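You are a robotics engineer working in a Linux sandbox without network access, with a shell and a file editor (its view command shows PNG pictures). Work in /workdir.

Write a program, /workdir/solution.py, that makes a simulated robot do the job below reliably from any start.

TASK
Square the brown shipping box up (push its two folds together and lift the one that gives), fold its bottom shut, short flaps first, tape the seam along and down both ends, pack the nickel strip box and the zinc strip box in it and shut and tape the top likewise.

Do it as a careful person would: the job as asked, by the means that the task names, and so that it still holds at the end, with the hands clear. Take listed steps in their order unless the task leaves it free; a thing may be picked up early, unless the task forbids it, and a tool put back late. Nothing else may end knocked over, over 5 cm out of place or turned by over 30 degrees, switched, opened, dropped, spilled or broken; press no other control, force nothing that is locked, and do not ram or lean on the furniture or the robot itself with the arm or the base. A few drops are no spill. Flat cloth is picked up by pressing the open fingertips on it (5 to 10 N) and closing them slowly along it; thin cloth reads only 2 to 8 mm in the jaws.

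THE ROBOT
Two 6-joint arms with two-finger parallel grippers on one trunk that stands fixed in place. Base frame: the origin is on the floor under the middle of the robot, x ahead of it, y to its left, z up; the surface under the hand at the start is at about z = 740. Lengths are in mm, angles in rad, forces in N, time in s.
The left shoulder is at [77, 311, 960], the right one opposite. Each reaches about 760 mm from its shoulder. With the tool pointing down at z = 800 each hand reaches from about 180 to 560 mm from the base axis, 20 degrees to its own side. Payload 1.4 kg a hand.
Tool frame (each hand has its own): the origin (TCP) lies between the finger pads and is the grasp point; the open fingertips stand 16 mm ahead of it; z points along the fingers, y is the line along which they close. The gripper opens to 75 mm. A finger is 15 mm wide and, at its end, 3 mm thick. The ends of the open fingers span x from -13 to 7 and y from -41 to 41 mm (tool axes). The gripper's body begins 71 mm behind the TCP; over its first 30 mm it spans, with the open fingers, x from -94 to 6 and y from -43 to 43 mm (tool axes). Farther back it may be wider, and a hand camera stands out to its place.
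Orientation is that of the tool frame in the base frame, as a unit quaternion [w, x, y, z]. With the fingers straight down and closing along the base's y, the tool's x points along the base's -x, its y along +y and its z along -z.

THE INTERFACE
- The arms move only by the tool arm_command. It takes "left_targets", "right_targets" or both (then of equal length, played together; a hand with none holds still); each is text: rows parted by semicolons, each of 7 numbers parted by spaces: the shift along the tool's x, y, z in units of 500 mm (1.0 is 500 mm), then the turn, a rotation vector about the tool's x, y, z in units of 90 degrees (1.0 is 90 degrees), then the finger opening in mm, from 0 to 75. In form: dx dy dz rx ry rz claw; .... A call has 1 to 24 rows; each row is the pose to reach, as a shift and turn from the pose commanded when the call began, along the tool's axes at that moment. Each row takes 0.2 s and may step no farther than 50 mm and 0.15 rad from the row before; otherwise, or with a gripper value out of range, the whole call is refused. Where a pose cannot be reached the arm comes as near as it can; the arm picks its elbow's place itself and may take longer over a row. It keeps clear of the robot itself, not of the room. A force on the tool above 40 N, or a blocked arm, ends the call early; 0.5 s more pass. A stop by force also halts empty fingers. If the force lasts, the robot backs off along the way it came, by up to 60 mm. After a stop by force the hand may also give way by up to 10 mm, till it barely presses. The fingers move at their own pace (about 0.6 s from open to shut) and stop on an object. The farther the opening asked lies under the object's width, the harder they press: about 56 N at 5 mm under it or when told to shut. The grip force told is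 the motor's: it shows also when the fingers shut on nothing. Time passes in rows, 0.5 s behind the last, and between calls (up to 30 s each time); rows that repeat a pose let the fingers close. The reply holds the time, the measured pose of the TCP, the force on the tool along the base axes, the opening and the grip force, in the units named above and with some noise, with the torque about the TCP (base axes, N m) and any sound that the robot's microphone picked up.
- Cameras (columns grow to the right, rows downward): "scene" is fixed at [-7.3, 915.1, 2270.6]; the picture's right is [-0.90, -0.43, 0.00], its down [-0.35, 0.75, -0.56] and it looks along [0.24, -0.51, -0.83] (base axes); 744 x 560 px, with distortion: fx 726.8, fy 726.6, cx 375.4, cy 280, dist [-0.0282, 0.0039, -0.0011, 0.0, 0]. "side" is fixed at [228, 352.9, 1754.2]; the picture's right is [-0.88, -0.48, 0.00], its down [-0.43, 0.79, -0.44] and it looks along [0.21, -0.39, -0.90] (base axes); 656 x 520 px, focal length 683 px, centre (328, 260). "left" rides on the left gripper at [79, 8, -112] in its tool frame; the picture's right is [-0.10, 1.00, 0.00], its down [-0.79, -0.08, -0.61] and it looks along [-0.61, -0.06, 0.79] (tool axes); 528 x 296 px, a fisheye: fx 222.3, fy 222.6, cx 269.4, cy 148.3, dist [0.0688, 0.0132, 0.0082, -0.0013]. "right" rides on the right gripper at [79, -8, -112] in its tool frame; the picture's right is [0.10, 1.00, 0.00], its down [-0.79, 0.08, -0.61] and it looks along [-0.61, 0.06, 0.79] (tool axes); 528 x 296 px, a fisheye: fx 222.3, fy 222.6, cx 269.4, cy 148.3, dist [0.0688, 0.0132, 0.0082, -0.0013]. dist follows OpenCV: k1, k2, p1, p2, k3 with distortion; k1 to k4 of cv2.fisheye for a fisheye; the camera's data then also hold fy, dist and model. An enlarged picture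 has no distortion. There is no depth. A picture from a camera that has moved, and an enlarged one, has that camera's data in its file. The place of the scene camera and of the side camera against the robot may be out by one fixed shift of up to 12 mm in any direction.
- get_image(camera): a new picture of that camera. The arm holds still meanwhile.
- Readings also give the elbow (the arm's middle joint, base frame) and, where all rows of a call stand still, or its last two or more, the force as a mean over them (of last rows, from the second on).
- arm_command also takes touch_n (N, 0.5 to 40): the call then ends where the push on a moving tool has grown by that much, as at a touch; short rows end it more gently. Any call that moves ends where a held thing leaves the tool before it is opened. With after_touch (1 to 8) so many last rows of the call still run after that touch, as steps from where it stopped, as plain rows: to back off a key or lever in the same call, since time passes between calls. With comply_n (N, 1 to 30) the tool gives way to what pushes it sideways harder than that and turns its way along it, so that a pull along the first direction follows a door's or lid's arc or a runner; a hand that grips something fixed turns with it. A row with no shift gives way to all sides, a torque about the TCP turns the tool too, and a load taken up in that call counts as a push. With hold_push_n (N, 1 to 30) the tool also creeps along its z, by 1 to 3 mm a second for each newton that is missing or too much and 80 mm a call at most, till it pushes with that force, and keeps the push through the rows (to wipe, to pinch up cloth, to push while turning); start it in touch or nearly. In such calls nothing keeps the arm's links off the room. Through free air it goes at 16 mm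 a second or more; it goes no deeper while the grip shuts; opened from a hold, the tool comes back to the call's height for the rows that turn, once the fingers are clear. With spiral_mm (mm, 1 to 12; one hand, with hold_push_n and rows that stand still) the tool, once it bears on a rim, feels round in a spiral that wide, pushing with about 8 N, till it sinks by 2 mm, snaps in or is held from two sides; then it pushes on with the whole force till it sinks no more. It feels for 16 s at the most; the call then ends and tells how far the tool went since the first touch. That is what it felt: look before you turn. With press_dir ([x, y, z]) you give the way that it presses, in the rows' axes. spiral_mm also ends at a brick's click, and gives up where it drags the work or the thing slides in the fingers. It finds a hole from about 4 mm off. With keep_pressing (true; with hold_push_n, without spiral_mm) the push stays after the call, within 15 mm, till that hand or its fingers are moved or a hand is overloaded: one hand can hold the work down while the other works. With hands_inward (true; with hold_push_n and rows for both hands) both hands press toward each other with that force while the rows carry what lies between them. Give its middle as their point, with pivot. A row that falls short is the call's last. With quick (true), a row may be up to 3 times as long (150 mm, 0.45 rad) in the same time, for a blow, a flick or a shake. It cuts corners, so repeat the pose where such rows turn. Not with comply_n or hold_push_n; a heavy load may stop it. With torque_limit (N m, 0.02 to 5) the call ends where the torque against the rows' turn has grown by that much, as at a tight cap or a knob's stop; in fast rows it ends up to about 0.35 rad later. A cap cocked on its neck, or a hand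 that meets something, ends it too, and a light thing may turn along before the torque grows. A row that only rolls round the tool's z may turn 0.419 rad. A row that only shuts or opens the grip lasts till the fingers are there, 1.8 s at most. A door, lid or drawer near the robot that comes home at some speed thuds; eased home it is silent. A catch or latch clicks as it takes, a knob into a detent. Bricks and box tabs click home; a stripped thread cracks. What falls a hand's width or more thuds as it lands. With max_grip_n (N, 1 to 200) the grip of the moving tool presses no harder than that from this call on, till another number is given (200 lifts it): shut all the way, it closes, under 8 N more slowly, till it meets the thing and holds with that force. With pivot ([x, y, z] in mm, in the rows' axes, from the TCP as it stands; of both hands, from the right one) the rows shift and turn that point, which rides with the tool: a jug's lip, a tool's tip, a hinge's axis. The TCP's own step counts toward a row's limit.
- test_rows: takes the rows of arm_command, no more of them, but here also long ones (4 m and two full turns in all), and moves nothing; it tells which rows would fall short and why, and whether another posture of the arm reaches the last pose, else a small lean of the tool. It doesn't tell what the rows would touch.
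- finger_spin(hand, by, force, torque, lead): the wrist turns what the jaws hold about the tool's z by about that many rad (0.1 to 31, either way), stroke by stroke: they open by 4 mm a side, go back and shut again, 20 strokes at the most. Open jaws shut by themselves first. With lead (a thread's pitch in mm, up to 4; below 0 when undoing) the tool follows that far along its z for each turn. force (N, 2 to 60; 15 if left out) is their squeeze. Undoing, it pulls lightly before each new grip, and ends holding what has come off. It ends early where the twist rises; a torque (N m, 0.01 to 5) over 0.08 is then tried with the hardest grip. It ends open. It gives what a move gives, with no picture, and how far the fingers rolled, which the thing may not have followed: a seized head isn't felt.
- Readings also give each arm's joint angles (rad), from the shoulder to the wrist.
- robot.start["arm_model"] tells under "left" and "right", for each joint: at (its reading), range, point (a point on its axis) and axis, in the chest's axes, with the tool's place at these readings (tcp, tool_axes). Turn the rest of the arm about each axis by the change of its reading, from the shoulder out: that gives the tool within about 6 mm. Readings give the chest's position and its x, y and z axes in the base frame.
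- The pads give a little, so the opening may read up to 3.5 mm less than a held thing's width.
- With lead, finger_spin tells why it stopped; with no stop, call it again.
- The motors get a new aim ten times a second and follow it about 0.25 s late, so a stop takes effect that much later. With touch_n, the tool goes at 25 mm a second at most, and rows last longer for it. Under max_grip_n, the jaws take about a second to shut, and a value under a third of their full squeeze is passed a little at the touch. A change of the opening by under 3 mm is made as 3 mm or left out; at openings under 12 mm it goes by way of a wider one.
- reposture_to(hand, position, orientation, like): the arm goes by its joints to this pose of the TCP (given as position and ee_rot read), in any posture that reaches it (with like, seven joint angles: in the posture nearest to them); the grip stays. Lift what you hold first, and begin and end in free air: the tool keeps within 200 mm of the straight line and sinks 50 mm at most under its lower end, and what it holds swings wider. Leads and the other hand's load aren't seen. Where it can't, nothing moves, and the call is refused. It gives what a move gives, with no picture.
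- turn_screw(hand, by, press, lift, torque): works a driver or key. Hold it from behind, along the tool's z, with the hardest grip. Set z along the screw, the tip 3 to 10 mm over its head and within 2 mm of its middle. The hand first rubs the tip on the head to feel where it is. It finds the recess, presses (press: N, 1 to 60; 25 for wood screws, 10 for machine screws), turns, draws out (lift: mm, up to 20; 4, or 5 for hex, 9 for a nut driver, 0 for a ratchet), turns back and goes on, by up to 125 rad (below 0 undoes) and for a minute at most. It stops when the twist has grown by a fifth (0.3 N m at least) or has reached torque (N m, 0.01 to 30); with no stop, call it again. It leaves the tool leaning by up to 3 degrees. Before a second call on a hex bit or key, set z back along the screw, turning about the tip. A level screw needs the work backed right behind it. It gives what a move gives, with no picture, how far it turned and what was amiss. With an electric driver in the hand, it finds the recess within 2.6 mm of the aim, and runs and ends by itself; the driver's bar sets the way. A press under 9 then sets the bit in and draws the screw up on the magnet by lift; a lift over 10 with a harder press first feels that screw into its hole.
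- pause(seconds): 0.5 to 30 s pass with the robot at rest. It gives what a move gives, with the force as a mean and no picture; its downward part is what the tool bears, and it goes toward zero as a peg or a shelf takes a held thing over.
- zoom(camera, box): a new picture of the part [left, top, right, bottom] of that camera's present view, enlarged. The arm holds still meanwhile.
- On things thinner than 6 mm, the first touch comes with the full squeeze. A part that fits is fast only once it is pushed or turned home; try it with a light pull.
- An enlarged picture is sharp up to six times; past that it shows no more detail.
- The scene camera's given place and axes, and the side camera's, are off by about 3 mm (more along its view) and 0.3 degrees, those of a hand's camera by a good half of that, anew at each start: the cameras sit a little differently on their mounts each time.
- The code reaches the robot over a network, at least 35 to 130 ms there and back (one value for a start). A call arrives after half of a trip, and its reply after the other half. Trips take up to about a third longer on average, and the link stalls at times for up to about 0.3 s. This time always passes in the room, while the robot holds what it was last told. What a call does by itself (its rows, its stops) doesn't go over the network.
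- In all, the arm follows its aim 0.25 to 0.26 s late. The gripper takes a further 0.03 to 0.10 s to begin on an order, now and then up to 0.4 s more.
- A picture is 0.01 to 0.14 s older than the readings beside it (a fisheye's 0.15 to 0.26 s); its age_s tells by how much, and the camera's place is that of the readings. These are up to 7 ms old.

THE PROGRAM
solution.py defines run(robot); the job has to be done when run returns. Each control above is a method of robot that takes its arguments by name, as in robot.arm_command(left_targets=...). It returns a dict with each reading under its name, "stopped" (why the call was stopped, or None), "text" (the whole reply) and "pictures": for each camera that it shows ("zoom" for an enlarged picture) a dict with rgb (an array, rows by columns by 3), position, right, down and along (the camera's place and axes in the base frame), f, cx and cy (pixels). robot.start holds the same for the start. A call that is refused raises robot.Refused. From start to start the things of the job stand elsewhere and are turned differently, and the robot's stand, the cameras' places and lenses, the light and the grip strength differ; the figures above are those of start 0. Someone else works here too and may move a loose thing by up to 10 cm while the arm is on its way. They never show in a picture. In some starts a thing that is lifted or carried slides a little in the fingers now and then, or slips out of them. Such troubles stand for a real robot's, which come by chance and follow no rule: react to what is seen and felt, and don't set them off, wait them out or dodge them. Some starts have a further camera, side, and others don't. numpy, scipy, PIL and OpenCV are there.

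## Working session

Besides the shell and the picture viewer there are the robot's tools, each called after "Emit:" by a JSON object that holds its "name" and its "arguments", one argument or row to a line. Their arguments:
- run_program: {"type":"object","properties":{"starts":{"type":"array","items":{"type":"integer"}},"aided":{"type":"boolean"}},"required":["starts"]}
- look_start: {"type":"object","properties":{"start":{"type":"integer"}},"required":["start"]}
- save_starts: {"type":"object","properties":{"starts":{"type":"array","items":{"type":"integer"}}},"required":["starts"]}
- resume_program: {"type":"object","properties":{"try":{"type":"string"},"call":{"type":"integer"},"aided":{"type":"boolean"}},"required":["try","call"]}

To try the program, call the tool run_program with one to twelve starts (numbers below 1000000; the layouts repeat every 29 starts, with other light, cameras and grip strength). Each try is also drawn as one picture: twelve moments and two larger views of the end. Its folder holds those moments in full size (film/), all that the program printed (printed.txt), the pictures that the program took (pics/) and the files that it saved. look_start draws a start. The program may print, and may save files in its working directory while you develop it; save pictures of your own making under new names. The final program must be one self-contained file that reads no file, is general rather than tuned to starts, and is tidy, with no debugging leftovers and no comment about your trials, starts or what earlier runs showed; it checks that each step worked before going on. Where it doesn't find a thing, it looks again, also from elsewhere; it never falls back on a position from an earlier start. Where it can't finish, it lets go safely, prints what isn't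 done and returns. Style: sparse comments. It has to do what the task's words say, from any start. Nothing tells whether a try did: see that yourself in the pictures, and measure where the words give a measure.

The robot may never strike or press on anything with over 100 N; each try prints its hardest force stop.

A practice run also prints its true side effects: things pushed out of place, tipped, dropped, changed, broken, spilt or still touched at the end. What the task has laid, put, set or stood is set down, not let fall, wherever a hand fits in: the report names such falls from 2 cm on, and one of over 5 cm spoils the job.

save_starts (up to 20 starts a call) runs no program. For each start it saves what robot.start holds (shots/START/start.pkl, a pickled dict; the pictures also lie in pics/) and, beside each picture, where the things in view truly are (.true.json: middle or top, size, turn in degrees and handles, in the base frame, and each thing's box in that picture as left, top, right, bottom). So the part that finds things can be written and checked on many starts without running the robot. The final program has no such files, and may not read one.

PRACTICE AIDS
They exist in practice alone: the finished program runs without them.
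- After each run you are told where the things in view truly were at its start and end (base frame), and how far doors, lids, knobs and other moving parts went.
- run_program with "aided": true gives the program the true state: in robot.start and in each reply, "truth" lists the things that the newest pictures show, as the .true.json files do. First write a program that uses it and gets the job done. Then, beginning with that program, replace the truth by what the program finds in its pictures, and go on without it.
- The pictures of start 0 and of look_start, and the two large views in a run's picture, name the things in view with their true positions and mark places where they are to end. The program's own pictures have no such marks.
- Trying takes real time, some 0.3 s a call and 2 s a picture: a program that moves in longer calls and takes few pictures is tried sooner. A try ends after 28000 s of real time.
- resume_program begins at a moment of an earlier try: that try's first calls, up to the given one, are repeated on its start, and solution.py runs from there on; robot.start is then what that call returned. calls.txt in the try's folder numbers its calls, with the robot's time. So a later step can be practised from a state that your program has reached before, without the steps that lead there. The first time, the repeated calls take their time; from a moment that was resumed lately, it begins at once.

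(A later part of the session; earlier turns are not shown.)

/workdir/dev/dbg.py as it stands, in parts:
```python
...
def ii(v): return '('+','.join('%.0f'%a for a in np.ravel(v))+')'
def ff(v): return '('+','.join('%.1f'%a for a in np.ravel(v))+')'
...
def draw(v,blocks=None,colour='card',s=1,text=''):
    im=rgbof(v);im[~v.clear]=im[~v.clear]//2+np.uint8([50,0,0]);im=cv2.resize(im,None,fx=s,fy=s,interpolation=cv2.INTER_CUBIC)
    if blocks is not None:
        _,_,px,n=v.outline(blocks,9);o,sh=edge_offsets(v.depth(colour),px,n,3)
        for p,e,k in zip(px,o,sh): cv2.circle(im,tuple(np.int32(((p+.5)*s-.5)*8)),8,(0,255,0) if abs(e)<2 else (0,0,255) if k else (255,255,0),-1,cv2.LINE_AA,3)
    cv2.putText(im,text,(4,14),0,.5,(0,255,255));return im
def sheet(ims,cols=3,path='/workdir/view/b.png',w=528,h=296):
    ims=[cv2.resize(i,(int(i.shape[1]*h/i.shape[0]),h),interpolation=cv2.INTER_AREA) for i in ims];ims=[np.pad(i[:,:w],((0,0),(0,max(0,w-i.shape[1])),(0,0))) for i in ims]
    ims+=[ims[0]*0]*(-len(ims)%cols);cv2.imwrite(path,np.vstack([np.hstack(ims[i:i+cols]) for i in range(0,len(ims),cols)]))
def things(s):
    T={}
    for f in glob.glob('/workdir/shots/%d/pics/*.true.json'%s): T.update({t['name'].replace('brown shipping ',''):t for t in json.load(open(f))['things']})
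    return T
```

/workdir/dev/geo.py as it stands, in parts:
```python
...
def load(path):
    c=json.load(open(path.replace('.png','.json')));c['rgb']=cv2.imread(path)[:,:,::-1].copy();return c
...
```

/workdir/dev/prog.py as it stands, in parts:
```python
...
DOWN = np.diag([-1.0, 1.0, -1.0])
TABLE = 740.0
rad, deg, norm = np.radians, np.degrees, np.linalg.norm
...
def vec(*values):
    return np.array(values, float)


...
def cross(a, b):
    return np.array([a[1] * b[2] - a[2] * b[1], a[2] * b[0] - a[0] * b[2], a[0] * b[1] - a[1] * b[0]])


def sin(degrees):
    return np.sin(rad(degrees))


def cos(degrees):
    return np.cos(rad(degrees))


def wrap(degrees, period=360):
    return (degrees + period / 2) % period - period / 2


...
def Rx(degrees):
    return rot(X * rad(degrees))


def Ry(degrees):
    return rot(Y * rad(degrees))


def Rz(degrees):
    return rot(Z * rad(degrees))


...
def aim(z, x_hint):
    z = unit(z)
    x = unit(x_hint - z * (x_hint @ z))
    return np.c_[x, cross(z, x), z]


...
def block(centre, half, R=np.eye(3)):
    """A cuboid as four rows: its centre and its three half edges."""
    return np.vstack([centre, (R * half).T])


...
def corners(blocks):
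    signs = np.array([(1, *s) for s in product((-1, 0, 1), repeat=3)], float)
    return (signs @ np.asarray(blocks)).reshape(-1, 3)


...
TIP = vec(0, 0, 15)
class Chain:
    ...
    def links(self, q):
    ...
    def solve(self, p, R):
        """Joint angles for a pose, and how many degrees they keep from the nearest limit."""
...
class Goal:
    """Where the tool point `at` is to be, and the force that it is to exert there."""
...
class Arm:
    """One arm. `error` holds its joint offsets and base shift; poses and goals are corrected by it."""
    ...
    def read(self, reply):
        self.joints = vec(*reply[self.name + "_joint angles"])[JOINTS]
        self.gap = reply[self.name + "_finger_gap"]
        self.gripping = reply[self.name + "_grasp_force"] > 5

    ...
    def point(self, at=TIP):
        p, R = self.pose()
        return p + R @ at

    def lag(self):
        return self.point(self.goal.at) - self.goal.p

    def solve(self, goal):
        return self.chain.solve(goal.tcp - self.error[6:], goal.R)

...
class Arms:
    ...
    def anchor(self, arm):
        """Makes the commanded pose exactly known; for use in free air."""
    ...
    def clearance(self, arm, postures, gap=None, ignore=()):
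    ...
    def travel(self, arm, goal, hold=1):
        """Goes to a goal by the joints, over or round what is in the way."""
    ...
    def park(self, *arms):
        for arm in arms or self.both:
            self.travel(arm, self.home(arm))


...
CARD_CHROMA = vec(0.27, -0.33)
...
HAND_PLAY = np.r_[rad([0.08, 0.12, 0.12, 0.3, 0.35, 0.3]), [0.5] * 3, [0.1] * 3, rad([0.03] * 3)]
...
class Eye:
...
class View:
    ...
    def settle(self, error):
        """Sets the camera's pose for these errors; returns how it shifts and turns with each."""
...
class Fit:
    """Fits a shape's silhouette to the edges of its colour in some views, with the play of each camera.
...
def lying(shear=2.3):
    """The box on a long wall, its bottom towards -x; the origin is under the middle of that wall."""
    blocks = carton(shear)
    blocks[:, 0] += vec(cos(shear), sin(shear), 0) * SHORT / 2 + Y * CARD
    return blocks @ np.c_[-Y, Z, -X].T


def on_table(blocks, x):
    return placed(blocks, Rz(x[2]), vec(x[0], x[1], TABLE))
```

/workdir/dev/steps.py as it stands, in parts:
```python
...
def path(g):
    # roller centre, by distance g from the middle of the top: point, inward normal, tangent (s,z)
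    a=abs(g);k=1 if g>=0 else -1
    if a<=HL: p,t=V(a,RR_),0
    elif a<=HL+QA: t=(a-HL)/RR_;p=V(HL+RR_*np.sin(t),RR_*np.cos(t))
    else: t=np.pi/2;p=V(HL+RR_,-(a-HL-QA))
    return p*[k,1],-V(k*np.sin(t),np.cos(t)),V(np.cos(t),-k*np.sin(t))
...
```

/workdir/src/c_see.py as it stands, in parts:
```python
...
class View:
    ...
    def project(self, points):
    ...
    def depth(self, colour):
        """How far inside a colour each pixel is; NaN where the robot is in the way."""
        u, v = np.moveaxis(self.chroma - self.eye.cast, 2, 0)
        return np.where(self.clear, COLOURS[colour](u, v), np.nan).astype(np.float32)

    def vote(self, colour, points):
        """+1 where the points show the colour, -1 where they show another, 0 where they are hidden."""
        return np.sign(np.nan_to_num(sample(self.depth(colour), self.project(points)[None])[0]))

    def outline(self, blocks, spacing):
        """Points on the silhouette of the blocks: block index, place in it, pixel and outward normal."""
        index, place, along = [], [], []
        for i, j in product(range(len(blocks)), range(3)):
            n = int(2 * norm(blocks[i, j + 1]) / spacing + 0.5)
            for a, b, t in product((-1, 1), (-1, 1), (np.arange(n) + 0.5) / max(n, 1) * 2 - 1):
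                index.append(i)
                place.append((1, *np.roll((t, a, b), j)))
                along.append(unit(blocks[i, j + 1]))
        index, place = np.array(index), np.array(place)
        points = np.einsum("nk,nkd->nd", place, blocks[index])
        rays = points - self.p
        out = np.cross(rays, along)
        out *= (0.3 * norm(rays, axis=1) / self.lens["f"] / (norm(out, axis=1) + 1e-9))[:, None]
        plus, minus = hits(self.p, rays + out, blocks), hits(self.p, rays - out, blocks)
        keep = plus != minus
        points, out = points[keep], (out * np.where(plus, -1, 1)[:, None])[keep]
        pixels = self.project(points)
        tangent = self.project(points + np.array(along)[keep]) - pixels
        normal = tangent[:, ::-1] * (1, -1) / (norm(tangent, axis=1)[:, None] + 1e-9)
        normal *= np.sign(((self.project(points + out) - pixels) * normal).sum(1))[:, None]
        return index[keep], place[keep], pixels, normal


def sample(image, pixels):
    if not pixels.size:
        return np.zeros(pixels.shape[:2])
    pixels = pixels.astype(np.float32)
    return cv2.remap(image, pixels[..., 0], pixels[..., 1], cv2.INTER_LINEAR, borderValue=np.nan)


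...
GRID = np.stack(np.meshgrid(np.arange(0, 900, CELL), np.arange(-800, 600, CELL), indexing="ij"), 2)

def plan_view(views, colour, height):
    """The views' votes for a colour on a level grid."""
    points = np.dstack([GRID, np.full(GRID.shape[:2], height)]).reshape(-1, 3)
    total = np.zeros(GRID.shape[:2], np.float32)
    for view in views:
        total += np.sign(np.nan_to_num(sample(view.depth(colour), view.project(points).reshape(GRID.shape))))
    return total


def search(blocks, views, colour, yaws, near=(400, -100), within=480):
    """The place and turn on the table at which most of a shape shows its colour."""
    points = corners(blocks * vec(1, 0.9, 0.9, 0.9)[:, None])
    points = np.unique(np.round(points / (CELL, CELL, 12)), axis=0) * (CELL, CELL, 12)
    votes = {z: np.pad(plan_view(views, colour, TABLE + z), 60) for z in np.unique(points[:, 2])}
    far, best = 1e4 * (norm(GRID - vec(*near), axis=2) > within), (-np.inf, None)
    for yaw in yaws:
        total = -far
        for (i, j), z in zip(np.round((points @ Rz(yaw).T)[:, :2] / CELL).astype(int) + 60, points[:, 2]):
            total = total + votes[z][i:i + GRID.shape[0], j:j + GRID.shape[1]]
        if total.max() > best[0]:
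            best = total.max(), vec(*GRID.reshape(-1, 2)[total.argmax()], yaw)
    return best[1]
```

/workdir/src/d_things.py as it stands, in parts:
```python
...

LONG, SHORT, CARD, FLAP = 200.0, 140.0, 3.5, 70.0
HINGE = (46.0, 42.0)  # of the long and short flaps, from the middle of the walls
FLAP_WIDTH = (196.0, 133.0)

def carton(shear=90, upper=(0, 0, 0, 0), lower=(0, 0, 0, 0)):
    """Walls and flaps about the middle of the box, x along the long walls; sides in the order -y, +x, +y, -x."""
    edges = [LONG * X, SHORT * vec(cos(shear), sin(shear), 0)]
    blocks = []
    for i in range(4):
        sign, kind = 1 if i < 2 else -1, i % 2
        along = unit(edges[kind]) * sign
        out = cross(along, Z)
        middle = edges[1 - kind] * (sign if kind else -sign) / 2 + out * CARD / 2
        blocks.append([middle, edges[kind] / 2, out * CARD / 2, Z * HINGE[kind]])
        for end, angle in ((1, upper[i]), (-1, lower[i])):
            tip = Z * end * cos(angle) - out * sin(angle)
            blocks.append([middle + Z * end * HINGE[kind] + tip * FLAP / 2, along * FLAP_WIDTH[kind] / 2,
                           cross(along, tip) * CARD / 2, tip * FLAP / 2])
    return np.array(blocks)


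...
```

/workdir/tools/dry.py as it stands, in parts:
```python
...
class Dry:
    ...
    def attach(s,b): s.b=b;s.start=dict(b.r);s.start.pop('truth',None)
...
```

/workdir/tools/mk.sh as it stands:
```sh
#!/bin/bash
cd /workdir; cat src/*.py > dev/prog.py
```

View /workdir/view/b.png

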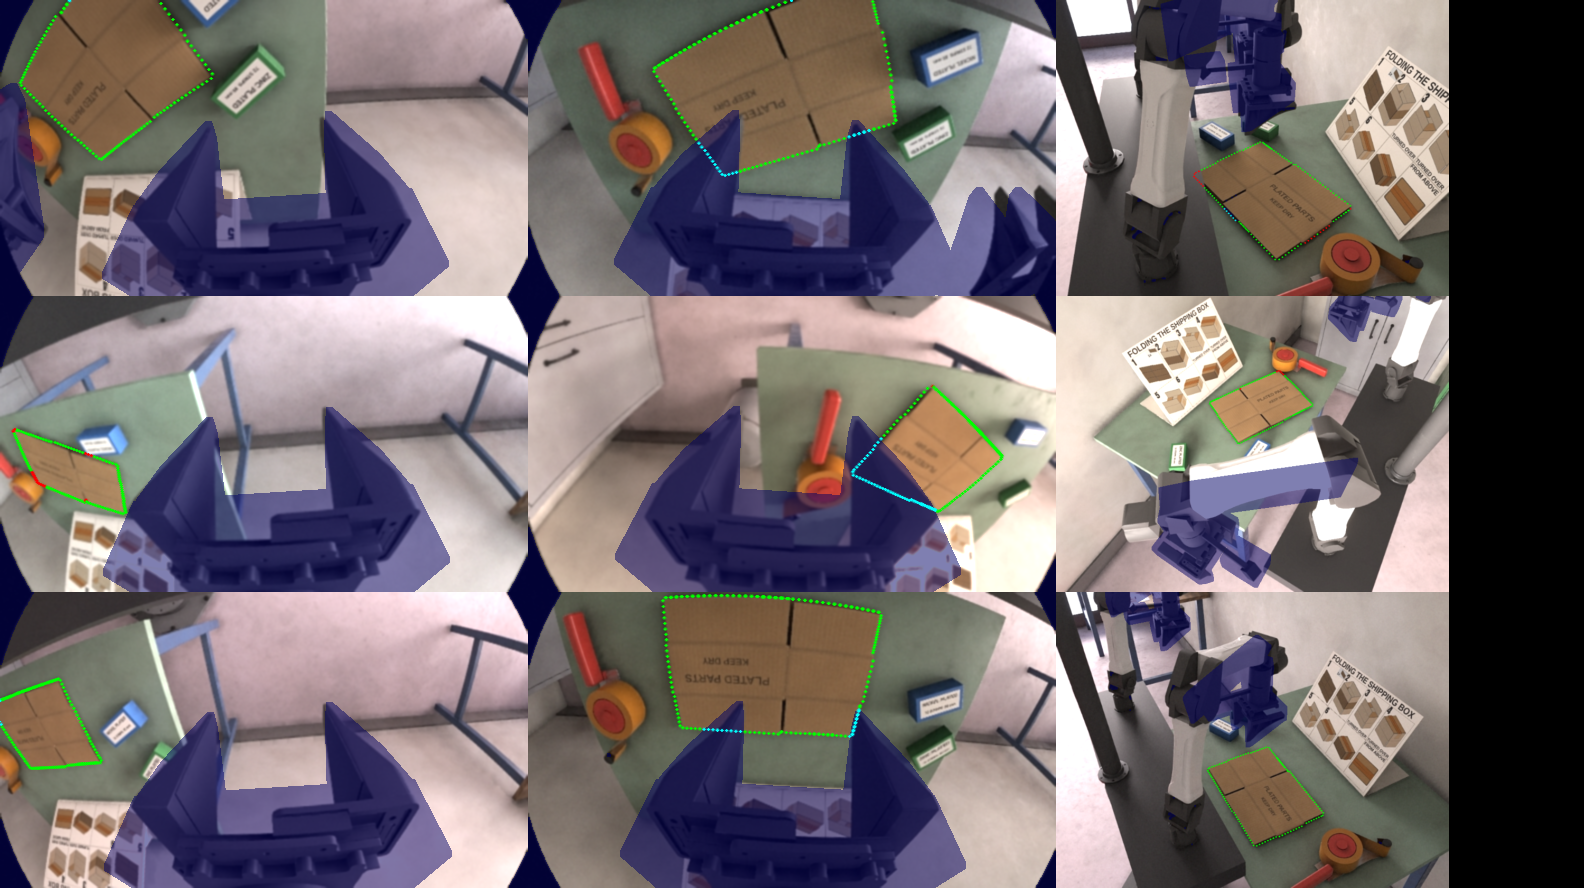

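```bash
cd /workdir; cat > /tmp/t.py <<'E'
import sys;sys.path.insert(0,'/workdir/dev')
from dbg import *
st=pickle.load(open('shots/26/start.pkl','rb'))
class Rb: start=st
A=Arms(Rb());A.obstacles['far']=[block((800,0,880),(270,900,140))];A.obstacles['t']=[block((400,0,740),(900,900,130))]
def viewpoint(c,t,az):
    R=aim(t-c,vec(cos(az),sin(az),0))@Ry(20);return Goal(c,R,75,at=(79,0,-112))
def jac(arm,q,at):
    p,R,ax,P=arm.chain.links(q);J=np.zeros((6,15));J[:3,:6],J[3:,:6]=np.cross(ax,p+R@at-P).T,ax.T;J[:3,6:9],J[:3,9:12],J[3:,12:]=np.eye(3),R,R;return J,p+R@at
E_={a:Eye(a.name,a) for a in A.both};T=vec(390,-170,750)
cands=[]
for i,arm in enumerate(A.both):
  for c in product((150,220,300,380,450),(-500,-400,-300,-200,-100,0,100,200,300,400),(1020,1080,1160)):
    for az in range(60,301,30):
        ok=True
        for t in (T,vec(290,-70,750),vec(500,-120,750),vec(430,-320,750)):
            g=viewpoint(vec(*c),t,az);q,s=arm.solve(g)
            if s<6 or A.clearance(arm,[q],75,['arm'])[0]<25 or norm(vec(*c)-t)>620: ok=False;break
            if t is T: q0=q
        if not ok: continue
        J,p=jac(arm,q0,vec(79,0,-112));d=T-p;r=norm(d)
        # what is measured: the carton's place and turn as seen from the camera
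        K=np.eye(6);K[:3,3:]=np.array([cross(e,d) for e in np.eye(3)]).T
        M=np.zeros((6,33));M[:,15*i:15*i+15]=K@J@E_[arm].spread;M[[0,1,5],30+np.arange(3)]=(-30,-30,-.2)
        N=K@J@np.diag(HAND_PLAY**2)@J.T@K.T+np.diag(np.r_[[(r/400)**2]*3,rad(vec(.4,.4,.15)*r/400)**2])
        cands.append((arm.name,c,az,M.T@np.linalg.solve(N,M),q0))
print(len(cands))
W=[]
for i,arm in enumerate(A.both):
    for p,R,at in[((400,0,900),Rx(-45*arm.side)@DOWN,TIP),((400,-150,760),Rx(-35*arm.side)@DOWN,TIP),((400,100*arm.side,760),DOWN,TIP),((350,-100,880),Ry(-70)@DOWN,TIP),((400,-100,1000),Ry(-20)@DOWN,vec(0,0,150))]:
        J=jac(arm,arm.solve(Goal(p,R))[0],at)[0][:3];J[:,9:]=0;M=np.zeros((3,33));M[:,15*i:15*i+15]=J@E_[arm].spread;M[[0,1],[30,31]]=-30;M[:,32]=-.2*cross(Z,vec(*p)-T);W.append(M)
W=np.vstack(W);H=np.eye(33);cost=lambda H:np.sqrt(np.trace(W@np.linalg.solve(H,W.T))/10)
for k in range(16):
    n='left' if k%2 else 'right';c=min((c for c in cands if c[0]==n),key=lambda c:cost(H+c[3]));H=H+c[3];cands=[d for d in cands if not(d[0]==n and d[1]==c[1])]
    print(c[:3],ii(deg(c[4])),'%.2f'%cost(H))
E
python3 /tmp/t.py
```

```text
115
('right', (380, -200, 1080), 300) (40,14,101,65,107,-79) 12.59
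('left', (300, -100, 1080), 240) (43,27,87,43,72,103) 4.82
('right', (220, -300, 1080), 90) (-36,-5,132,60,44,41) 3.84
('left', (220, 0, 1080), 60) (79,27,81,56,124,-42) 3.14
('right', (380, -100, 1080), 90) (12,11,99,66,83,103) 2.87
('left', (300, 100, 1080), 240) (18,15,114,30,39,74) 2.67
('right', (150, -200, 1080), 270) (71,-3,119,69,129,-12) 2.54
('left', (300, 200, 1020), 60) (49,-24,143,14,88,-76) 2.42
('right', (150, -200, 1160), 90) (-21,-45,130,76,57,68) 2.34
('left', (220, -100, 1080), 210) (51,25,81,51,84,82) 2.26
('right', (300, -200, 1080), 270) (45,14,100,67,111,-43) 2.20
('left', (380, 100, 1080), 60) (49,13,90,51,86,-72) 2.14
('right', (380, -300, 1080), 60) (-24,6,122,56,50,98) 2.08
('left', (220, 100, 1080), 240) (22,-6,135,16,46,82) 2.04
('right', (220, -300, 1160), 300) (52,-34,123,72,115,-68) 2.00
('left', (150, 0, 1080), 150) (63,19,76,64,98,32) 1.96
```

```bash
cd /workdir; cat > src/e_job.py <<'E'
# ---------------------------------------------------------------- the job

CAMERA = vec(79, 0, -112)
# Camera places and picture headings that between them show each joint's offset.
SURVEY = {"right": [((220, -300, 1080), 90), ((380, -100, 1080), 90), ((150, -200, 1160), 90),
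                    ((150, -200, 1080), 270), ((300, -200, 1080), 270), ((380, -200, 1080), 300)],
          "left": [((300, 200, 1020), 60), ((380, 100, 1080), 60), ((220, 0, 1080), 60),
                   ((220, -100, 1080), 210), ((300, -100, 1080), 240), ((300, 100, 1080), 240)]}


def viewpoint(place, target, up=180, gap=75):
    """The goal that puts the hand's camera at a place, with the target clear of the fingers."""
    return Goal(place, aim(vec(*target) - place, vec(cos(up), sin(up), 0)) @ Ry(20), gap, at=CAMERA)


class Job(Arms):
    def __init__(self, robot):
        super().__init__(robot)
        self.eyes = {arm: Eye(arm.name, arm) for arm in self.both}
        self.eyes["scene"] = Eye("scene")
        self.obstacles["leaflet"] = [block((820, 0, 880), (270, 900, 140))]
        self.obstacles["things"] = [block((400, 0, TABLE), (900, 900, 80))]

    def look(self, who):
        eye = self.eyes[who]
        return View(eye, self.call("get_image", camera=eye.name)["pictures"][eye.name], self.both)

    def survey(self):
        for arm in self.both:
            self.anchor(arm)
        views = [self.look(who) for who in self.eyes]
        x = search(lying(), views, "card", range(-90, 90, 6))
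        target = on_table(lying(), x)[:, 0].mean(0)
        self.park()
        views = []
        for arm in self.both:
            for place, up in SURVEY[arm.name]:
                goal = viewpoint(place, target, up)
                if arm.solve(goal)[1] > 0:
                    self.travel(arm, goal, hold=2)
                    views.append(self.look(arm))
            self.park(arm)
        views.append(self.look("scene"))
        return x, views


E
tools/mk.sh; cat >> dev/dbg.py <<'E'
DRY=bool(os.environ.get('DRY'))
def quiet():
    if not DRY: sys.stdout=open('log.txt','w',buffering=1)
def armstr(a):
    return '%s%s e%s g%.0f q%s'%(a.name[0].upper(),ii(a.point(a.goal.at)),ii(a.lag()),a.gap,ii(deg(a.joints)))
class Dev(Job):
    n=0;verbose=True
    def __init__(s,robot):
        s.truth={};s.note(robot.start);super().__init__(robot)
    def note(s,r):
        for t in r.get('truth',[]): s.truth[t['name'].replace('brown shipping ','')]=t
    def call(s,control,**k):
        s.n+=1;r=super().call(control,**k);s.note(r)
        if r.get('heard') or r.get('stopped'): print(s.n,'**',r.get('heard') or '',r.get('stopped') or '')
        for k_,v in r.items():
            if 'reach' in k_: print(s.n,'**',k_,str(v)[:120])
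        return r
    def move(s,paths,**k):
        for a,p in paths.items():
            for g in([p] if isinstance(p,Goal) else p):
                sl=a.solve(g)[1]
                if sl<0: print('  ! slack %.0f'%sl,a.name,ii(g.p),ii(deg(a.solve(g)[0])));break
        super().move(paths,**k)
        if s.verbose: print(s.n,*[armstr(a) for a in paths])
    def save(s,name):
        if DRY: return
        d={k:v for k,v in s.__dict__.items() if k!='robot'};pickle.dump(d,open('ck_%s.pkl'%name,'wb'));print('CHECKPOINT',name,s.n)
def restore(robot,run,name):
    j=Dev.__new__(Dev);j.__dict__=pickle.load(open(glob.glob('/workdir/runs/%s*/ck_%s.pkl'%(run,name))[0],'rb'));j.robot=robot
    if hasattr(robot,'attach'): robot.attach(j)
    return j
E
cat > solution.py <<'E'
import sys;sys.path.insert(0,'/workdir/dev')
from dbg import *
def run(robot):
    quiet();j=Dev(robot);j.x,j.views=j.survey();j.save('survey')
E
rm -f ck_*.pkl.tmp; mkdir -p old; mv ck_*.pkl old/
```

```text
(no output)
```

Emit:
{"name": "run_program", "arguments": {
  "starts": [26],
  "aided": true
}}

```text
start 26: the program ran to its end; ended at 65 s after 37 calls; force stops 0; side effects: none; picture: runs/067_start26/film.png
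truly, at the start (base frame, mm): brown shipping box middle [350.0, -105.0, 742.0], turned -90.0 degrees; nickel strip box middle [361.0, 136.0, 758.0], turned 115.0 degrees; brown shipping box inside top [310.0, -105.0, 813.0], turned -90.0 degrees; zinc strip box middle [473.0, 180.0, 758.0], turned 133.0 degrees; brown shipping box left bottom flap middle [273.0, -75.0, 748.0], turned to 0.0 degrees (shut 90.0, open 0.0); brown shipping box front bottom flap middle [269.0, -105.0, 742.0], turned to 0.0 degrees (shut 90.0, open 0.0); brown shipping box left wall middle [350.0, -75.0, 748.0], turned to 2.0 degrees (shut 90.0, open 0.0); brown shipping box back bottom flap middle [269.0, -245.0, 751.0], turned to 0.0 degrees (shut 90.0, open 0.0); brown shipping box back wall middle [350.0, -245.0, 751.0], turned to 178.0 degrees (shut 90.0, open 0.0); brown shipping box left top flap middle [427.0, -75.0, 748.0], turned to 0.0 degrees (shut 90.0, open 0.0); brown shipping box front top flap middle [431.0, -105.0, 742.0], turned to 0.0 degrees (shut 90.0, open 0.0); brown shipping box right bottom flap middle [273.0, -275.0, 744.0], turned to -0.0 degrees (shut 90.0, open 0.0); brown shipping box right wall middle [350.0, -275.0, 744.0], turned to 2.0 degrees (shut 90.0, open 0.0); brown shipping box back top flap middle [431.0, -245.0, 751.0], turned to 0.0 degrees (shut 90.0, open 0.0); brown shipping box right top flap middle [428.0, -275.0, 744.0], turned to -0.0 degrees (shut 90.0, open 0.0); red tape gun middle [389.0, -488.0, 769.0], turned 5.0 degrees
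truly, at the end (base frame, mm): brown shipping box middle [350.0, -105.0, 742.0], turned -90.0 degrees; nickel strip box middle [361.0, 136.0, 758.0], turned 115.0 degrees; brown shipping box inside top [310.0, -105.0, 813.0], turned -90.0 degrees; zinc strip box middle [473.0, 180.0, 758.0], turned 133.0 degrees; brown shipping box right bottom flap middle [273.0, -275.0, 744.0], turned to -0.0 degrees (shut 90.0, open 0.0); brown shipping box back bottom flap middle [269.0, -245.0, 751.0], turned to 0.0 degrees (shut 90.0, open 0.0); brown shipping box right wall middle [350.0, -275.0, 744.0], turned to 2.0 degrees (shut 90.0, open 0.0); brown shipping box back wall middle [350.0, -245.0, 751.0], turned to 178.0 degrees (shut 90.0, open 0.0); brown shipping box right top flap middle [428.0, -275.0, 744.0], turned to -0.0 degrees (shut 90.0, open 0.0); brown shipping box back top flap middle [431.0, -245.0, 751.0], turned to 0.0 degrees (shut 90.0, open 0.0); red tape gun middle [389.0, -488.0, 769.0], turned 5.0 degrees; brown shipping box front bottom flap middle [269.0, -105.0, 742.0], turned to 0.0 degrees (shut 90.0, open 0.0); brown shipping box left bottom flap middle [273.0, -75.0, 748.0], turned to 0.0 degrees (shut 90.0, open 0.0); brown shipping box left wall middle [350.0, -75.0, 748.0], turned to 2.0 degrees (shut 90.0, open 0.0); brown shipping box front top flap middle [431.0, -105.0, 742.0], turned to 0.0 degrees (shut 90.0, open 0.0); brown shipping box left top flap middle [427.0, -75.0, 748.0], turned to 0.0 degrees (shut 90.0, open 0.0)
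truly, parts that move: brown shipping box left bottom flap turns from 90 (shut) to 0 (open) degrees: 0 at the start, 0 to 0 on the way, 0 at the end; brown shipping box front bottom flap turns from 90 (shut) to 0 (open) degrees: 0 at the start, 0 to 0 on the way, 0 at the end; brown shipping box left wall turns from 90 (shut) to 0 (open) degrees: 2 at the start, 2 to 2 on the way, 2 at the end; brown shipping box back bottom flap turns from 90 (shut) to 0 (open) degrees: 0 at the start, 0 to 0 on the way, 0 at the end; brown shipping box back wall turns from 90 (shut) to 0 (open) degrees: 178 at the start, 178 to 178 on the way, 178 at the end; brown shipping box left top flap turns from 90 (shut) to 0 (open) degrees: 0 at the start, 0 to 0 on the way, 0 at the end; brown shipping box front top flap turns from 90 (shut) to 0 (open) degrees: 0 at the start, 0 to 0 on the way, 0 at the end; brown shipping box right bottom flap turns from 90 (shut) to 0 (open) degrees: -0 at the start, -0 to -0 on the way, -0 at the end
```

```bash
cd /workdir; d=$(ls -d runs/*/ | sort -V | tail -1); ls -la $d; cat $d/log.txt
```

```text
total 30432
drwxr-xr-x  4 agent agent     4096 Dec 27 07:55 .
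drwxr-xr-x 74 agent agent     4096 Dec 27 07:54 ..
-rw-r--r--  1 agent agent      768 Jan  1  1970 calls.txt
-rw-r--r--  1 agent agent 29825037 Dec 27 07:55 ck_survey.pkl
drwxr-xr-x  2 agent agent     4096 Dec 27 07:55 film
-rw-r--r--  1 agent agent  1303568 Jan  1  1970 film.png
-rw-r--r--  1 agent agent      929 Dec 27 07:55 log.txt
drwxr-xr-x  2 agent agent     4096 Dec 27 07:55 pics
-rw-r--r--  1 agent agent        0 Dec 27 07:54 printed.txt
-rw-r--r--  1 agent agent      144 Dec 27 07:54 solution.py
6 L(286,329,1000) e(-4,-1,-0) g75 q(-8,-14,108,71,88,-8)
7 R(288,-329,999) e(-2,1,-1) g75 q(-8,-13,108,71,88,-7)
9 L(299,201,1018) e(-1,1,-2) g75 q(48,-24,141,20,83,-76)
11 L(380,98,1081) e(-0,-2,1) g75 q(49,16,85,57,82,-72)
13 L(217,-1,1081) e(-3,-1,1) g75 q(79,27,79,59,119,-42)
16 L(219,-100,1082) e(-1,0,2) g75 q(51,27,78,56,80,81)
18 L(299,-99,1077) e(-1,1,-3) g75 q(43,29,86,48,69,103)
20 L(300,101,1077) e(-0,1,-3) g75 q(18,17,114,36,38,73)
22 L(292,329,1002) e(2,-1,2) g75 q(-8,-13,107,71,88,-7)
23 R(220,-300,1078) e(-0,0,-2) g75 q(-36,-3,133,64,46,40)
25 R(378,-100,1079) e(-2,0,-1) g75 q(12,14,97,72,80,102)
27 R(146,-198,1160) e(-4,2,0) g75 q(-21,-45,129,79,58,68)
30 R(151,-200,1079) e(1,0,-1) g75 q(71,-3,119,70,124,-13)
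32 R(301,-199,1080) e(1,1,-0) g75 q(45,15,98,71,107,-44)
34 R(380,-199,1080) e(-0,1,-0) g75 q(40,15,97,71,102,-80)
36 R(286,-330,1000) e(-4,0,-0) g75 q(-8,-13,108,71,88,-8)
CHECKPOINT survey 37
```

```bash
cd /workdir; cat > /tmp/t.py <<'E'
import sys;sys.path.insert(0,'/workdir/dev')
from dbg import *
import prog
j=restore(None,'067','survey');views=j.views;t=j.truth['box'];tr=vec(*t['centre'][:2],t['yaw']+90)
t0=time.time();f=Fit(lambda x:on_table(lying(),x),j.x,(20,20,8),views,'card',True);print(time.time()-t0)
print(ff(f.x-tr),ff(f.spread),'%.2f'%f.score,ii(f.counts),ff(f.play))
for e,v in f.errors.items(): e.error=v;print(e.name,deg(v[:6]),v[6:12],deg(v[12:]))
def shape(x):
    prog.FLAP=x[3];prog.LONG=x[4];prog.SHORT=x[5];prog.CARD=x[6];prog.FLAP_WIDTH=(x[7],x[8]);prog.HINGE=(46,x[9]);return on_table(lying(),x)
g=Fit(shape,[*f.x,70,200,140,3.5,196,133,42],(20,20,8,3,3,3,.01,5,5,3),views,'card',True);print(g.x,g.spread,ff(g.play))
for e,v in g.errors.items(): print(e.name,deg(v[:6]),v[6:12],deg(v[12:]))
for v in views: v.settle(v.eye.error)
sheet([draw(v,f.blocks) for v in views[:12]])
E
python3 /tmp/t.py
```

```text
1.755324125289917
(0.6,-1.9,-0.6) (1.5,1.0,0.2) 1.00 (123,123,119,119,185,185,123,123,101,101,115,115,112,112,65,65,128,128,70,70,66,66,91,91,83,83) (1.2,1.0,1.6,0.9,1.5,1.0,1.2,1.2,0.7,1.0,0.8,0.8,0.4)
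left [ 0.83  0.2   0.65  2.99  2.05 -1.3 ] [17.48 -3.06 -0.52 -0.02  0.39 -0.35] [-0.23 -0.13  0.01]
right [-0.31 -0.22  0.8   1.89 -1.89  1.23] [13.26 -5.49 -0.91 -1.88 -0.83  1.95] [0.01 0.01 0.01]
scene [0. 0. 0. 0. 0. 0.] [ 0.    0.    0.    1.92 -2.13 -9.53] [-0.26  0.06 -0.02]
[ 350.16 -107.3    -0.55   70.45  203.41  139.58    3.5   195.11  131.69   42.09] [1.56 1.23 0.24 0.36 1.42 1.31 0.01 1.38 1.39 0.32] (1.1,1.1,1.5,0.9,1.4,0.8,1.1,1.3,0.6,1.0,0.8,0.9,0.3)
left [ 0.91  0.14  0.6   3.13  2.1  -1.17] [17.56 -2.74 -0.73  0.42  0.07 -1.23] [-0.24 -0.14  0.02]
right [-0.23 -0.13  0.61  1.97 -1.93  1.3 ] [12.52 -6.   -0.9  -1.63 -0.88  1.2 ] [0.03 0.02 0.01]
scene [0. 0. 0. 0. 0. 0.] [ 0.    0.    0.    0.73 -6.26 -6.58] [-0.2   0.09 -0.  ]
```

View /workdir/view/b.png

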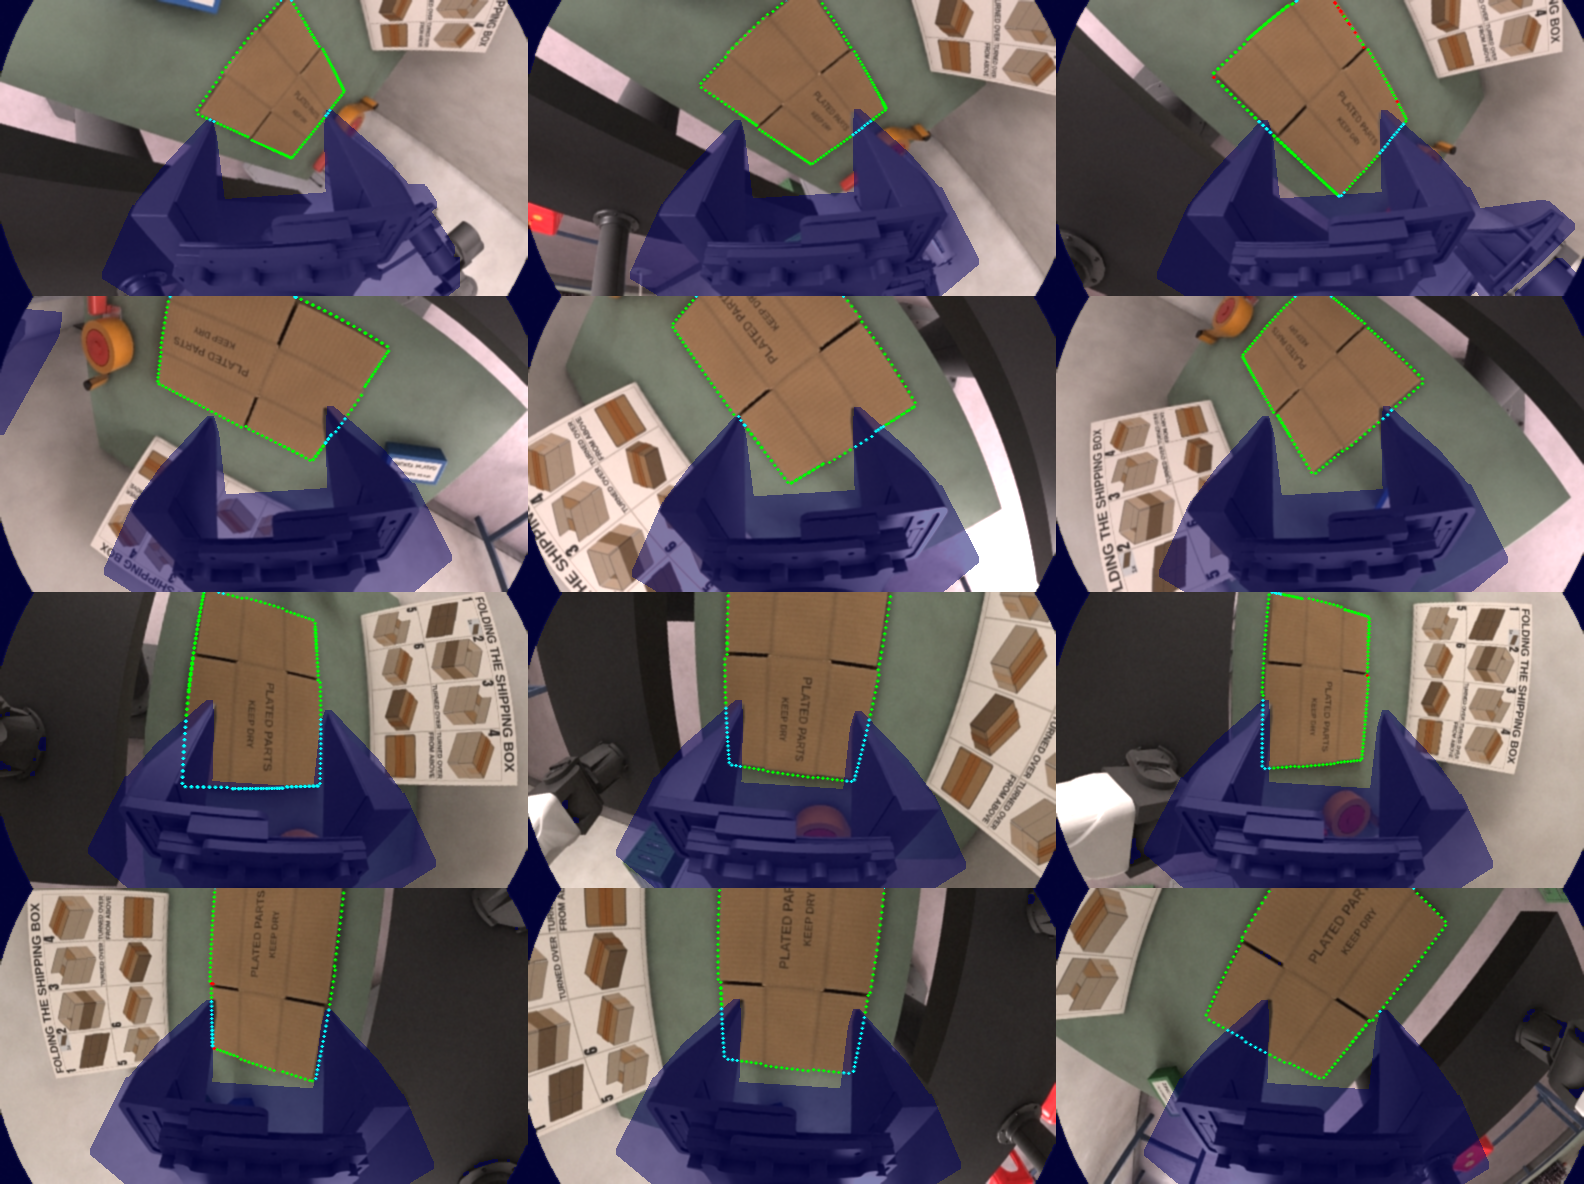

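```bash
cd /workdir; python3 - <<'E'
s=open('src/d_things.py').read()
s=s.replace("blocks.append([middle, edges[kind] / 2, out","blocks.append([middle, edges[kind] / 2 + along, out").replace("(196.0, 133.0)","(195.0, 132.0)").replace("200.0, 140.0, 3.5, 70.0","200.0, 140.0, 3.5, 70.4")
s+='''def disc(centre, radius, half):
    return [block(centre, (radius * cos(15), radius * sin(15), half), Rz(a)) for a in range(0, 180, 30)]


STRIP = np.array([block((0, 0, 18), (50, 26, 18))])
# The gun as it lies, x towards its head: the red handle and hub, then all of it.
GUN_RED = np.array([block((-94, -17, 29), (60, 11, 16)), *disc((37, 9, 56), 31, 1)])
GUN = np.array([GUN_RED[0], *disc((37, 9, 29), 54, 29), block((105, -42, 29), (50, 21, 29))])


'''
open('src/d_things.py','w').write(s)
E
tools/mk.sh; cat > tools/starts.py <<'E'
import sys;sys.path.insert(0,'/workdir/dev')
from dbg import *
def startviews(s):
    st=pickle.load(open('/workdir/shots/%d/start.pkl'%s,'rb'));arms=[Arm(n,st) for n in('left','right')]
    eyes=[Eye('left',arms[0]),Eye('right',arms[1]),Eye('scene')];t=things(s)['box'];tr=vec(*t['centre'][:2],t['yaw']+90)
    views=[View(e,st['pictures'][e.name],arms) for e in eyes]
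    f=Fit(lambda x:on_table(lying(),x),tr,(.3,.3,.2),views,'card',True)
    for v in views:
        v.eye.error=f.errors[v.eye];v.settle(v.eye.error);px=v.project(corners(f.blocks*vec(1,.8,.8,.8)[:,None]))[None]
        ok=sample(v.depth('card'),px)[0]>0;v.eye.cast=np.median(sample(v.chroma,px)[0][ok],0)-CARD_CHROMA
    return views,f
E
cat > /tmp/t.py <<'E'
import sys;sys.path.insert(0,'/workdir/tools')
from starts import *
ims=[];GX=[]
for s in range(29):
    views,f=startviews(s);T=things(s);o=[]
    for name,col,B,ya in(('nickel strip box','nickel',STRIP,range(0,180,10)),('zinc strip box','zinc',STRIP,range(0,180,10)),('red tape gun','red',GUN_RED,range(-180,180,8))):
        x=search(B,views,col,ya,(400,-100),520);g=Fit(lambda x:on_table(B,x),x,(10,10,10),views,col,reaches=(8,6,4,3,3),spacing=5)
        if name in T:
            tr=vec(*T[name]['centre'][:2],T[name]['yaw']);e=g.x-tr;e[2]=wrap(e[2],180 if col!='red' else 360)
            o.append('%s %.2f/%d'%(ff(e),g.score,g.matched))
            if col=='red':
                h=Fit(lambda x:on_table(np.array([block((x[0],x[1],29),x[2:5]),*disc(x[5:8],x[8],1)]),tr),(-94,-17,60,11,16,37,9,56,31),[5]*9,views,col,reaches=(8,6,4,3,3),spacing=5);GX.append(h.x)
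        if s in(1,5,13): ims.append(draw(views[1],g.blocks,col,2)[:400]);ims[-1]=ims[-1][:,:1056]
    print(s,*o,ff(views[1].eye.cast*10))
print(np.median(GX,0),np.std(GX,0));sheet(ims,3,w=600,h=228)
E
python3 /tmp/t.py
```

```text
0 (-0.8,1.0,-0.1) 0.75/142 (-0.8,0.9,0.5) 0.81/113 (-0.0,-0.6)
1 (-236.0,-604.0,59.0) 0.00/0 (0.2,-0.1,-0.5) 0.82/157 (2.7,5.5,2.8) 0.64/125 (-0.4,0.2)
2 (-0.3,1.5,-0.1) 0.83/191 (1.3,0.7,-1.0) 0.89/131 (5.6,5.4,1.3) 0.74/220 (0.0,-0.3)
3 (-0.7,3.7,0.1) 0.78/174 (1.4,2.7,1.1) 0.60/138 (1.8,4.3,2.2) 0.81/116 (-0.7,0.5)
4 (-266.0,-580.0,-52.0) 0.00/0 (0.2,1.6,0.1) 0.86/104 (-3.0,10.3,0.5) 0.60/100 (0.7,-0.5)
5 (-283.0,-542.0,-49.0) 0.00/0 (0.0,1.1,-1.4) 0.71/61 (-0.7,0.2)
6 (-281.0,-80.0,0.0) 0.00/0 (-21.7,-8.6,-88.0) 0.20/30 (2.9,2.9,0.8) 0.78/216 (0.5,-0.5)
7 (1.3,-0.6,-0.2) 0.74/165 (-0.2,-0.6,-0.1) 0.84/152 (-7.8,6.6,-1.0) 0.74/107 (0.3,-0.1)
8 (0.4,3.6,-0.3) 0.75/179 (0.2,2.1,-0.1) 0.78/160 (-0.0,-0.3)
9 (-337.0,61.0,-86.0) 0.00/0 (-448.0,33.0,75.0) 0.00/0 (2.2,6.0,1.8) 0.75/163 (-0.0,0.1)
10 (-375.0,-567.0,-2.0) 0.00/0 (-552.0,-550.0,61.0) 0.00/0 (4.8,4.2,1.6) 0.79/113 (-0.4,0.2)
11 (-0.9,0.2,0.2) 0.80/181 (-0.2,1.1,0.2) 0.66/128 (2.6,9.0,2.9) 0.79/162 (0.3,-0.2)
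12 (-2.2,3.1,0.5) 0.85/186 (-0.7,2.5,0.1) 0.96/171 (-84.5,15.5,155.9) 0.36/61 (-0.4,-0.3)
13 (-559.0,-418.0,63.0) 0.00/0 (-347.0,-336.0,-79.0) 0.00/0 (1.4,3.7,1.0) 0.83/143 (-0.6,0.5)
14 (-300.0,-536.0,-75.0) 0.00/0 (-0.6,4.2,1.9) 0.64/97 (5.6,2.9,0.7) 0.63/158 (-0.4,0.2)
15 (-325.0,-546.0,85.0) 0.00/0 (-441.0,-560.0,-43.0) 0.00/0 (0.3,-0.1)
16 (-0.6,3.8,-0.8) 0.75/169 (1.3,5.1,0.5) 0.68/111 (5.3,5.1,0.4) 0.71/154 (-0.6,0.4)
17 (-2.5,0.4,0.7) 0.73/131 (-4.0,-0.6,0.1) 0.61/70 (0.4,-0.8)
18 (-290.0,-646.0,-47.0) 0.00/0 (-6.6,-31.1,-88.3) 0.37/50 (0.1,7.7,2.3) 0.75/117 (-0.3,-0.0)
19 (-236.0,32.0,-87.0) 0.00/0 (-343.0,134.0,67.0) 0.00/0 (-0.2,9.1,2.0) 0.73/176 (-0.3,-0.1)
20 (-385.0,-490.0,48.0) 0.00/0 (0.0,-0.9,0.8) 0.58/72 (3.2,7.1,1.6) 0.59/91 (0.1,-0.2)
21 (-25.6,-21.1,90.0) 0.34/42 (-549.0,-577.0,50.0) 0.00/0 (2.0,5.8,1.0) 0.64/163 (0.2,-0.4)
22 (-363.0,-571.0,70.0) 0.00/0 (-503.0,-522.0,63.0) 0.00/0 (-5.5,8.0,2.7) 0.62/117 (0.6,-0.6)
23 (-32.8,-4.8,89.5) 0.49/63 (-295.0,-620.0,-14.0) 0.00/0 (-0.1,0.0)
24 (-372.0,-520.0,-75.0) 0.00/0 (-0.5,1.3,0.5) 0.75/117 (0.5,-0.4)
25 (-2.1,1.8,0.6) 0.78/164 (-2.9,0.5,6.0) 0.55/47 (-0.0,-0.0)
26 (-0.3,2.2,0.1) 0.77/160 (26.1,-28.0,1.5) 0.40/34 (-2.0,7.5,3.6) 0.62/131 (0.2,-0.4)
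27 (-502.0,-12.0,67.0) 0.00/0 (-315.0,-52.0,-61.0) 0.00/0 (0.9,6.1,2.2) 0.68/87 (0.4,-0.4)
28 (-92.0,-587.0,85.0) 0.00/0 (-18.9,-26.6,-88.0) 0.38/41 (5.4,2.0,1.5) 0.58/163 (0.0,-0.2)
[-87.51 -15.01  63.98   9.88  14.85  35.47  10.88  54.41  36.08] [0.88 1.66 1.   0.63 1.75 0.89 1.37 1.63 0.66]
```

```bash
cd /workdir; python3 - <<'E'
s=open('src/d_things.py').read()
s=s.replace("block((-94, -17, 29), (60, 11, 16)), *disc((37, 9, 56), 31, 1)","block((-88, -16.5, 29), (64, 10, 15)), *disc((36, 9.5, 54.5), 36, 1)")
open('src/d_things.py','w').write(s)
s=open('src/c_see.py').read()
a=s.index('def plan_view');b=s.index('def search')
s=s[:a]+'''def plan_view(views, colour, height):
    """How many of the views show a colour at each point of a level grid."""
    points = np.dstack([GRID, np.full(GRID.shape[:2], height)]).reshape(-1, 3)
    return sum(np.float32(sample(view.depth(colour), view.project(points).reshape(GRID.shape)) > 0) for view in views)


'''+s[b:]
s=s.replace('''    votes = {z: np.pad(plan_view(views, colour, TABLE + z), 60) for z in np.unique(points[:, 2])}''','''    votes = {z: np.pad(plan_view(views, colour, TABLE + z) - plan_view(views, "table", TABLE + z) / 2, 60)
             for z in np.unique(points[:, 2])}''')
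a=s.index('    def vote(');b=s.index('    def outline')
s=s[:a]+s[b:]
open('src/c_see.py','w').write(s)
E
tools/mk.sh; sed -i 's/(-94,-17,60,11,16,37,9,56,31)/(-88,-17,64,10,15,36,9,55,36)/' /tmp/t.py; python3 /tmp/t.py
```

```text
0 (-0.8,1.0,-0.1) 0.75/142 (-0.8,0.9,0.5) 0.81/113 (-0.0,-0.6)
1 (0.0,1.3,-1.6) 0.67/116 (0.2,-0.1,-0.5) 0.82/157 (-0.9,1.0,1.1) 0.97/231 (-0.4,0.2)
2 (-0.3,1.5,-0.1) 0.83/191 (1.3,0.7,-1.0) 0.89/131 (2.3,0.8,-0.2) 0.95/334 (0.0,-0.3)
3 (-0.7,3.7,0.1) 0.78/174 (1.4,2.7,1.1) 0.60/138 (-87.4,10.2,164.4) 0.18/31 (-0.7,0.5)
4 (0.5,1.5,1.3) 0.69/130 (0.2,1.6,0.1) 0.86/104 (0.3,1.2,0.4) 0.99/206 (0.7,-0.5)
5 (1.3,3.8,1.1) 0.68/135 (0.0,1.2,-0.5) 0.71/61 (-0.7,0.2)
6 (1.8,2.0,0.1) 0.45/99 (-15.8,-17.8,84.3) 0.22/33 (1.1,0.4,-0.3) 0.93/302 (0.5,-0.5)
7 (1.3,-0.6,-0.2) 0.74/165 (-0.2,-0.6,-0.1) 0.84/152 (0.1,2.2,-0.1) 0.96/168 (0.3,-0.1)
8 (0.4,3.6,-0.3) 0.75/179 (0.2,2.1,-0.1) 0.78/160 (-0.0,-0.3)
9 (0.6,0.2,-0.2) 0.69/155 (0.7,0.9,-0.2) 0.65/133 (0.4,1.4,0.3) 0.98/242 (-0.0,0.1)
10 (1.9,3.7,-0.5) 0.58/130 (2.8,3.9,-0.3) 0.61/139 (2.8,0.9,0.7) 0.96/158 (-0.4,0.2)
11 (-0.9,0.2,0.2) 0.80/181 (-0.4,1.1,0.2) 0.66/127 (2.2,1.1,0.7) 0.94/218 (0.3,-0.2)
12 (-2.2,3.1,0.5) 0.85/186 (-0.7,2.5,0.1) 0.96/171 (-120.2,-18.0,67.7) 0.34/60 (-0.4,-0.3)
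13 (-2.5,5.0,8.2) 0.42/63 (0.6,3.1,0.6) 0.50/116 (-0.1,-0.3,0.8) 1.00/197 (-0.6,0.5)
14 (-3.0,1.5,0.4) 0.53/122 (-0.6,4.2,1.9) 0.64/97 (2.2,-0.9,0.6) 0.96/282 (-0.4,0.2)
15 (1.4,3.6,-1.6) 0.71/158 (1.9,4.2,0.6) 0.72/139 (0.3,-0.1)
16 (-0.6,3.8,-0.8) 0.75/169 (1.3,5.1,0.5) 0.68/111 (2.5,2.1,0.1) 0.96/242 (-0.6,0.4)
17 (-2.4,0.1,0.7) 0.72/131 (-4.0,-0.6,0.1) 0.61/70 (0.4,-0.8)
18 (-0.7,1.0,0.9) 0.63/118 (-0.1,1.3,0.1) 0.81/113 (1.0,2.0,0.2) 0.98/178 (-0.3,-0.0)
19 (0.4,3.4,0.4) 0.59/123 (0.3,2.6,-0.7) 0.71/140 (1.6,1.7,-0.2) 0.95/267 (-0.3,-0.1)
20 (-0.6,0.0,-0.0) 0.61/93 (0.0,-0.9,0.8) 0.58/72 (1.1,1.4,0.0) 0.98/184 (0.1,-0.2)
21 (-0.3,0.0,0.9) 0.78/115 (-0.9,1.7,-2.3) 0.68/126 (1.4,2.6,-0.1) 0.85/250 (0.2,-0.4)
22 (-1.0,1.6,-0.1) 0.71/125 (-28.2,-24.2,16.5) 0.10/16 (0.5,3.9,1.0) 0.98/204 (0.6,-0.6)
23 (-32.8,-4.8,89.5) 0.49/63 (0.8,-0.3,0.7) 0.65/138 (-0.1,0.0)
24 (1.1,1.8,-0.1) 0.66/99 (-0.5,1.3,0.5) 0.75/117 (0.5,-0.4)
25 (-2.1,1.8,0.6) 0.78/164 (-1.3,1.4,1.4) 0.79/66 (-0.0,-0.0)
26 (-0.3,2.2,0.1) 0.77/160 (-1.0,1.7,0.4) 0.71/79 (-0.3,1.1,0.7) 0.96/241 (0.2,-0.4)
27 (2.4,-1.5,0.6) 0.74/150 (0.5,0.1,0.2) 0.67/144 (-88.3,10.5,160.5) 0.27/40 (0.4,-0.4)
28 (0.2,0.9,0.5) 0.57/124 (-0.1,1.7,0.5) 0.73/80 (2.9,1.2,0.9) 0.95/305 (0.0,-0.2)
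[-86.87 -15.17  64.12   9.83  14.88  36.    10.91  54.43  36.12] [0.79 1.64 0.69 0.66 1.35 0.88 1.37 1.65 0.64]
```

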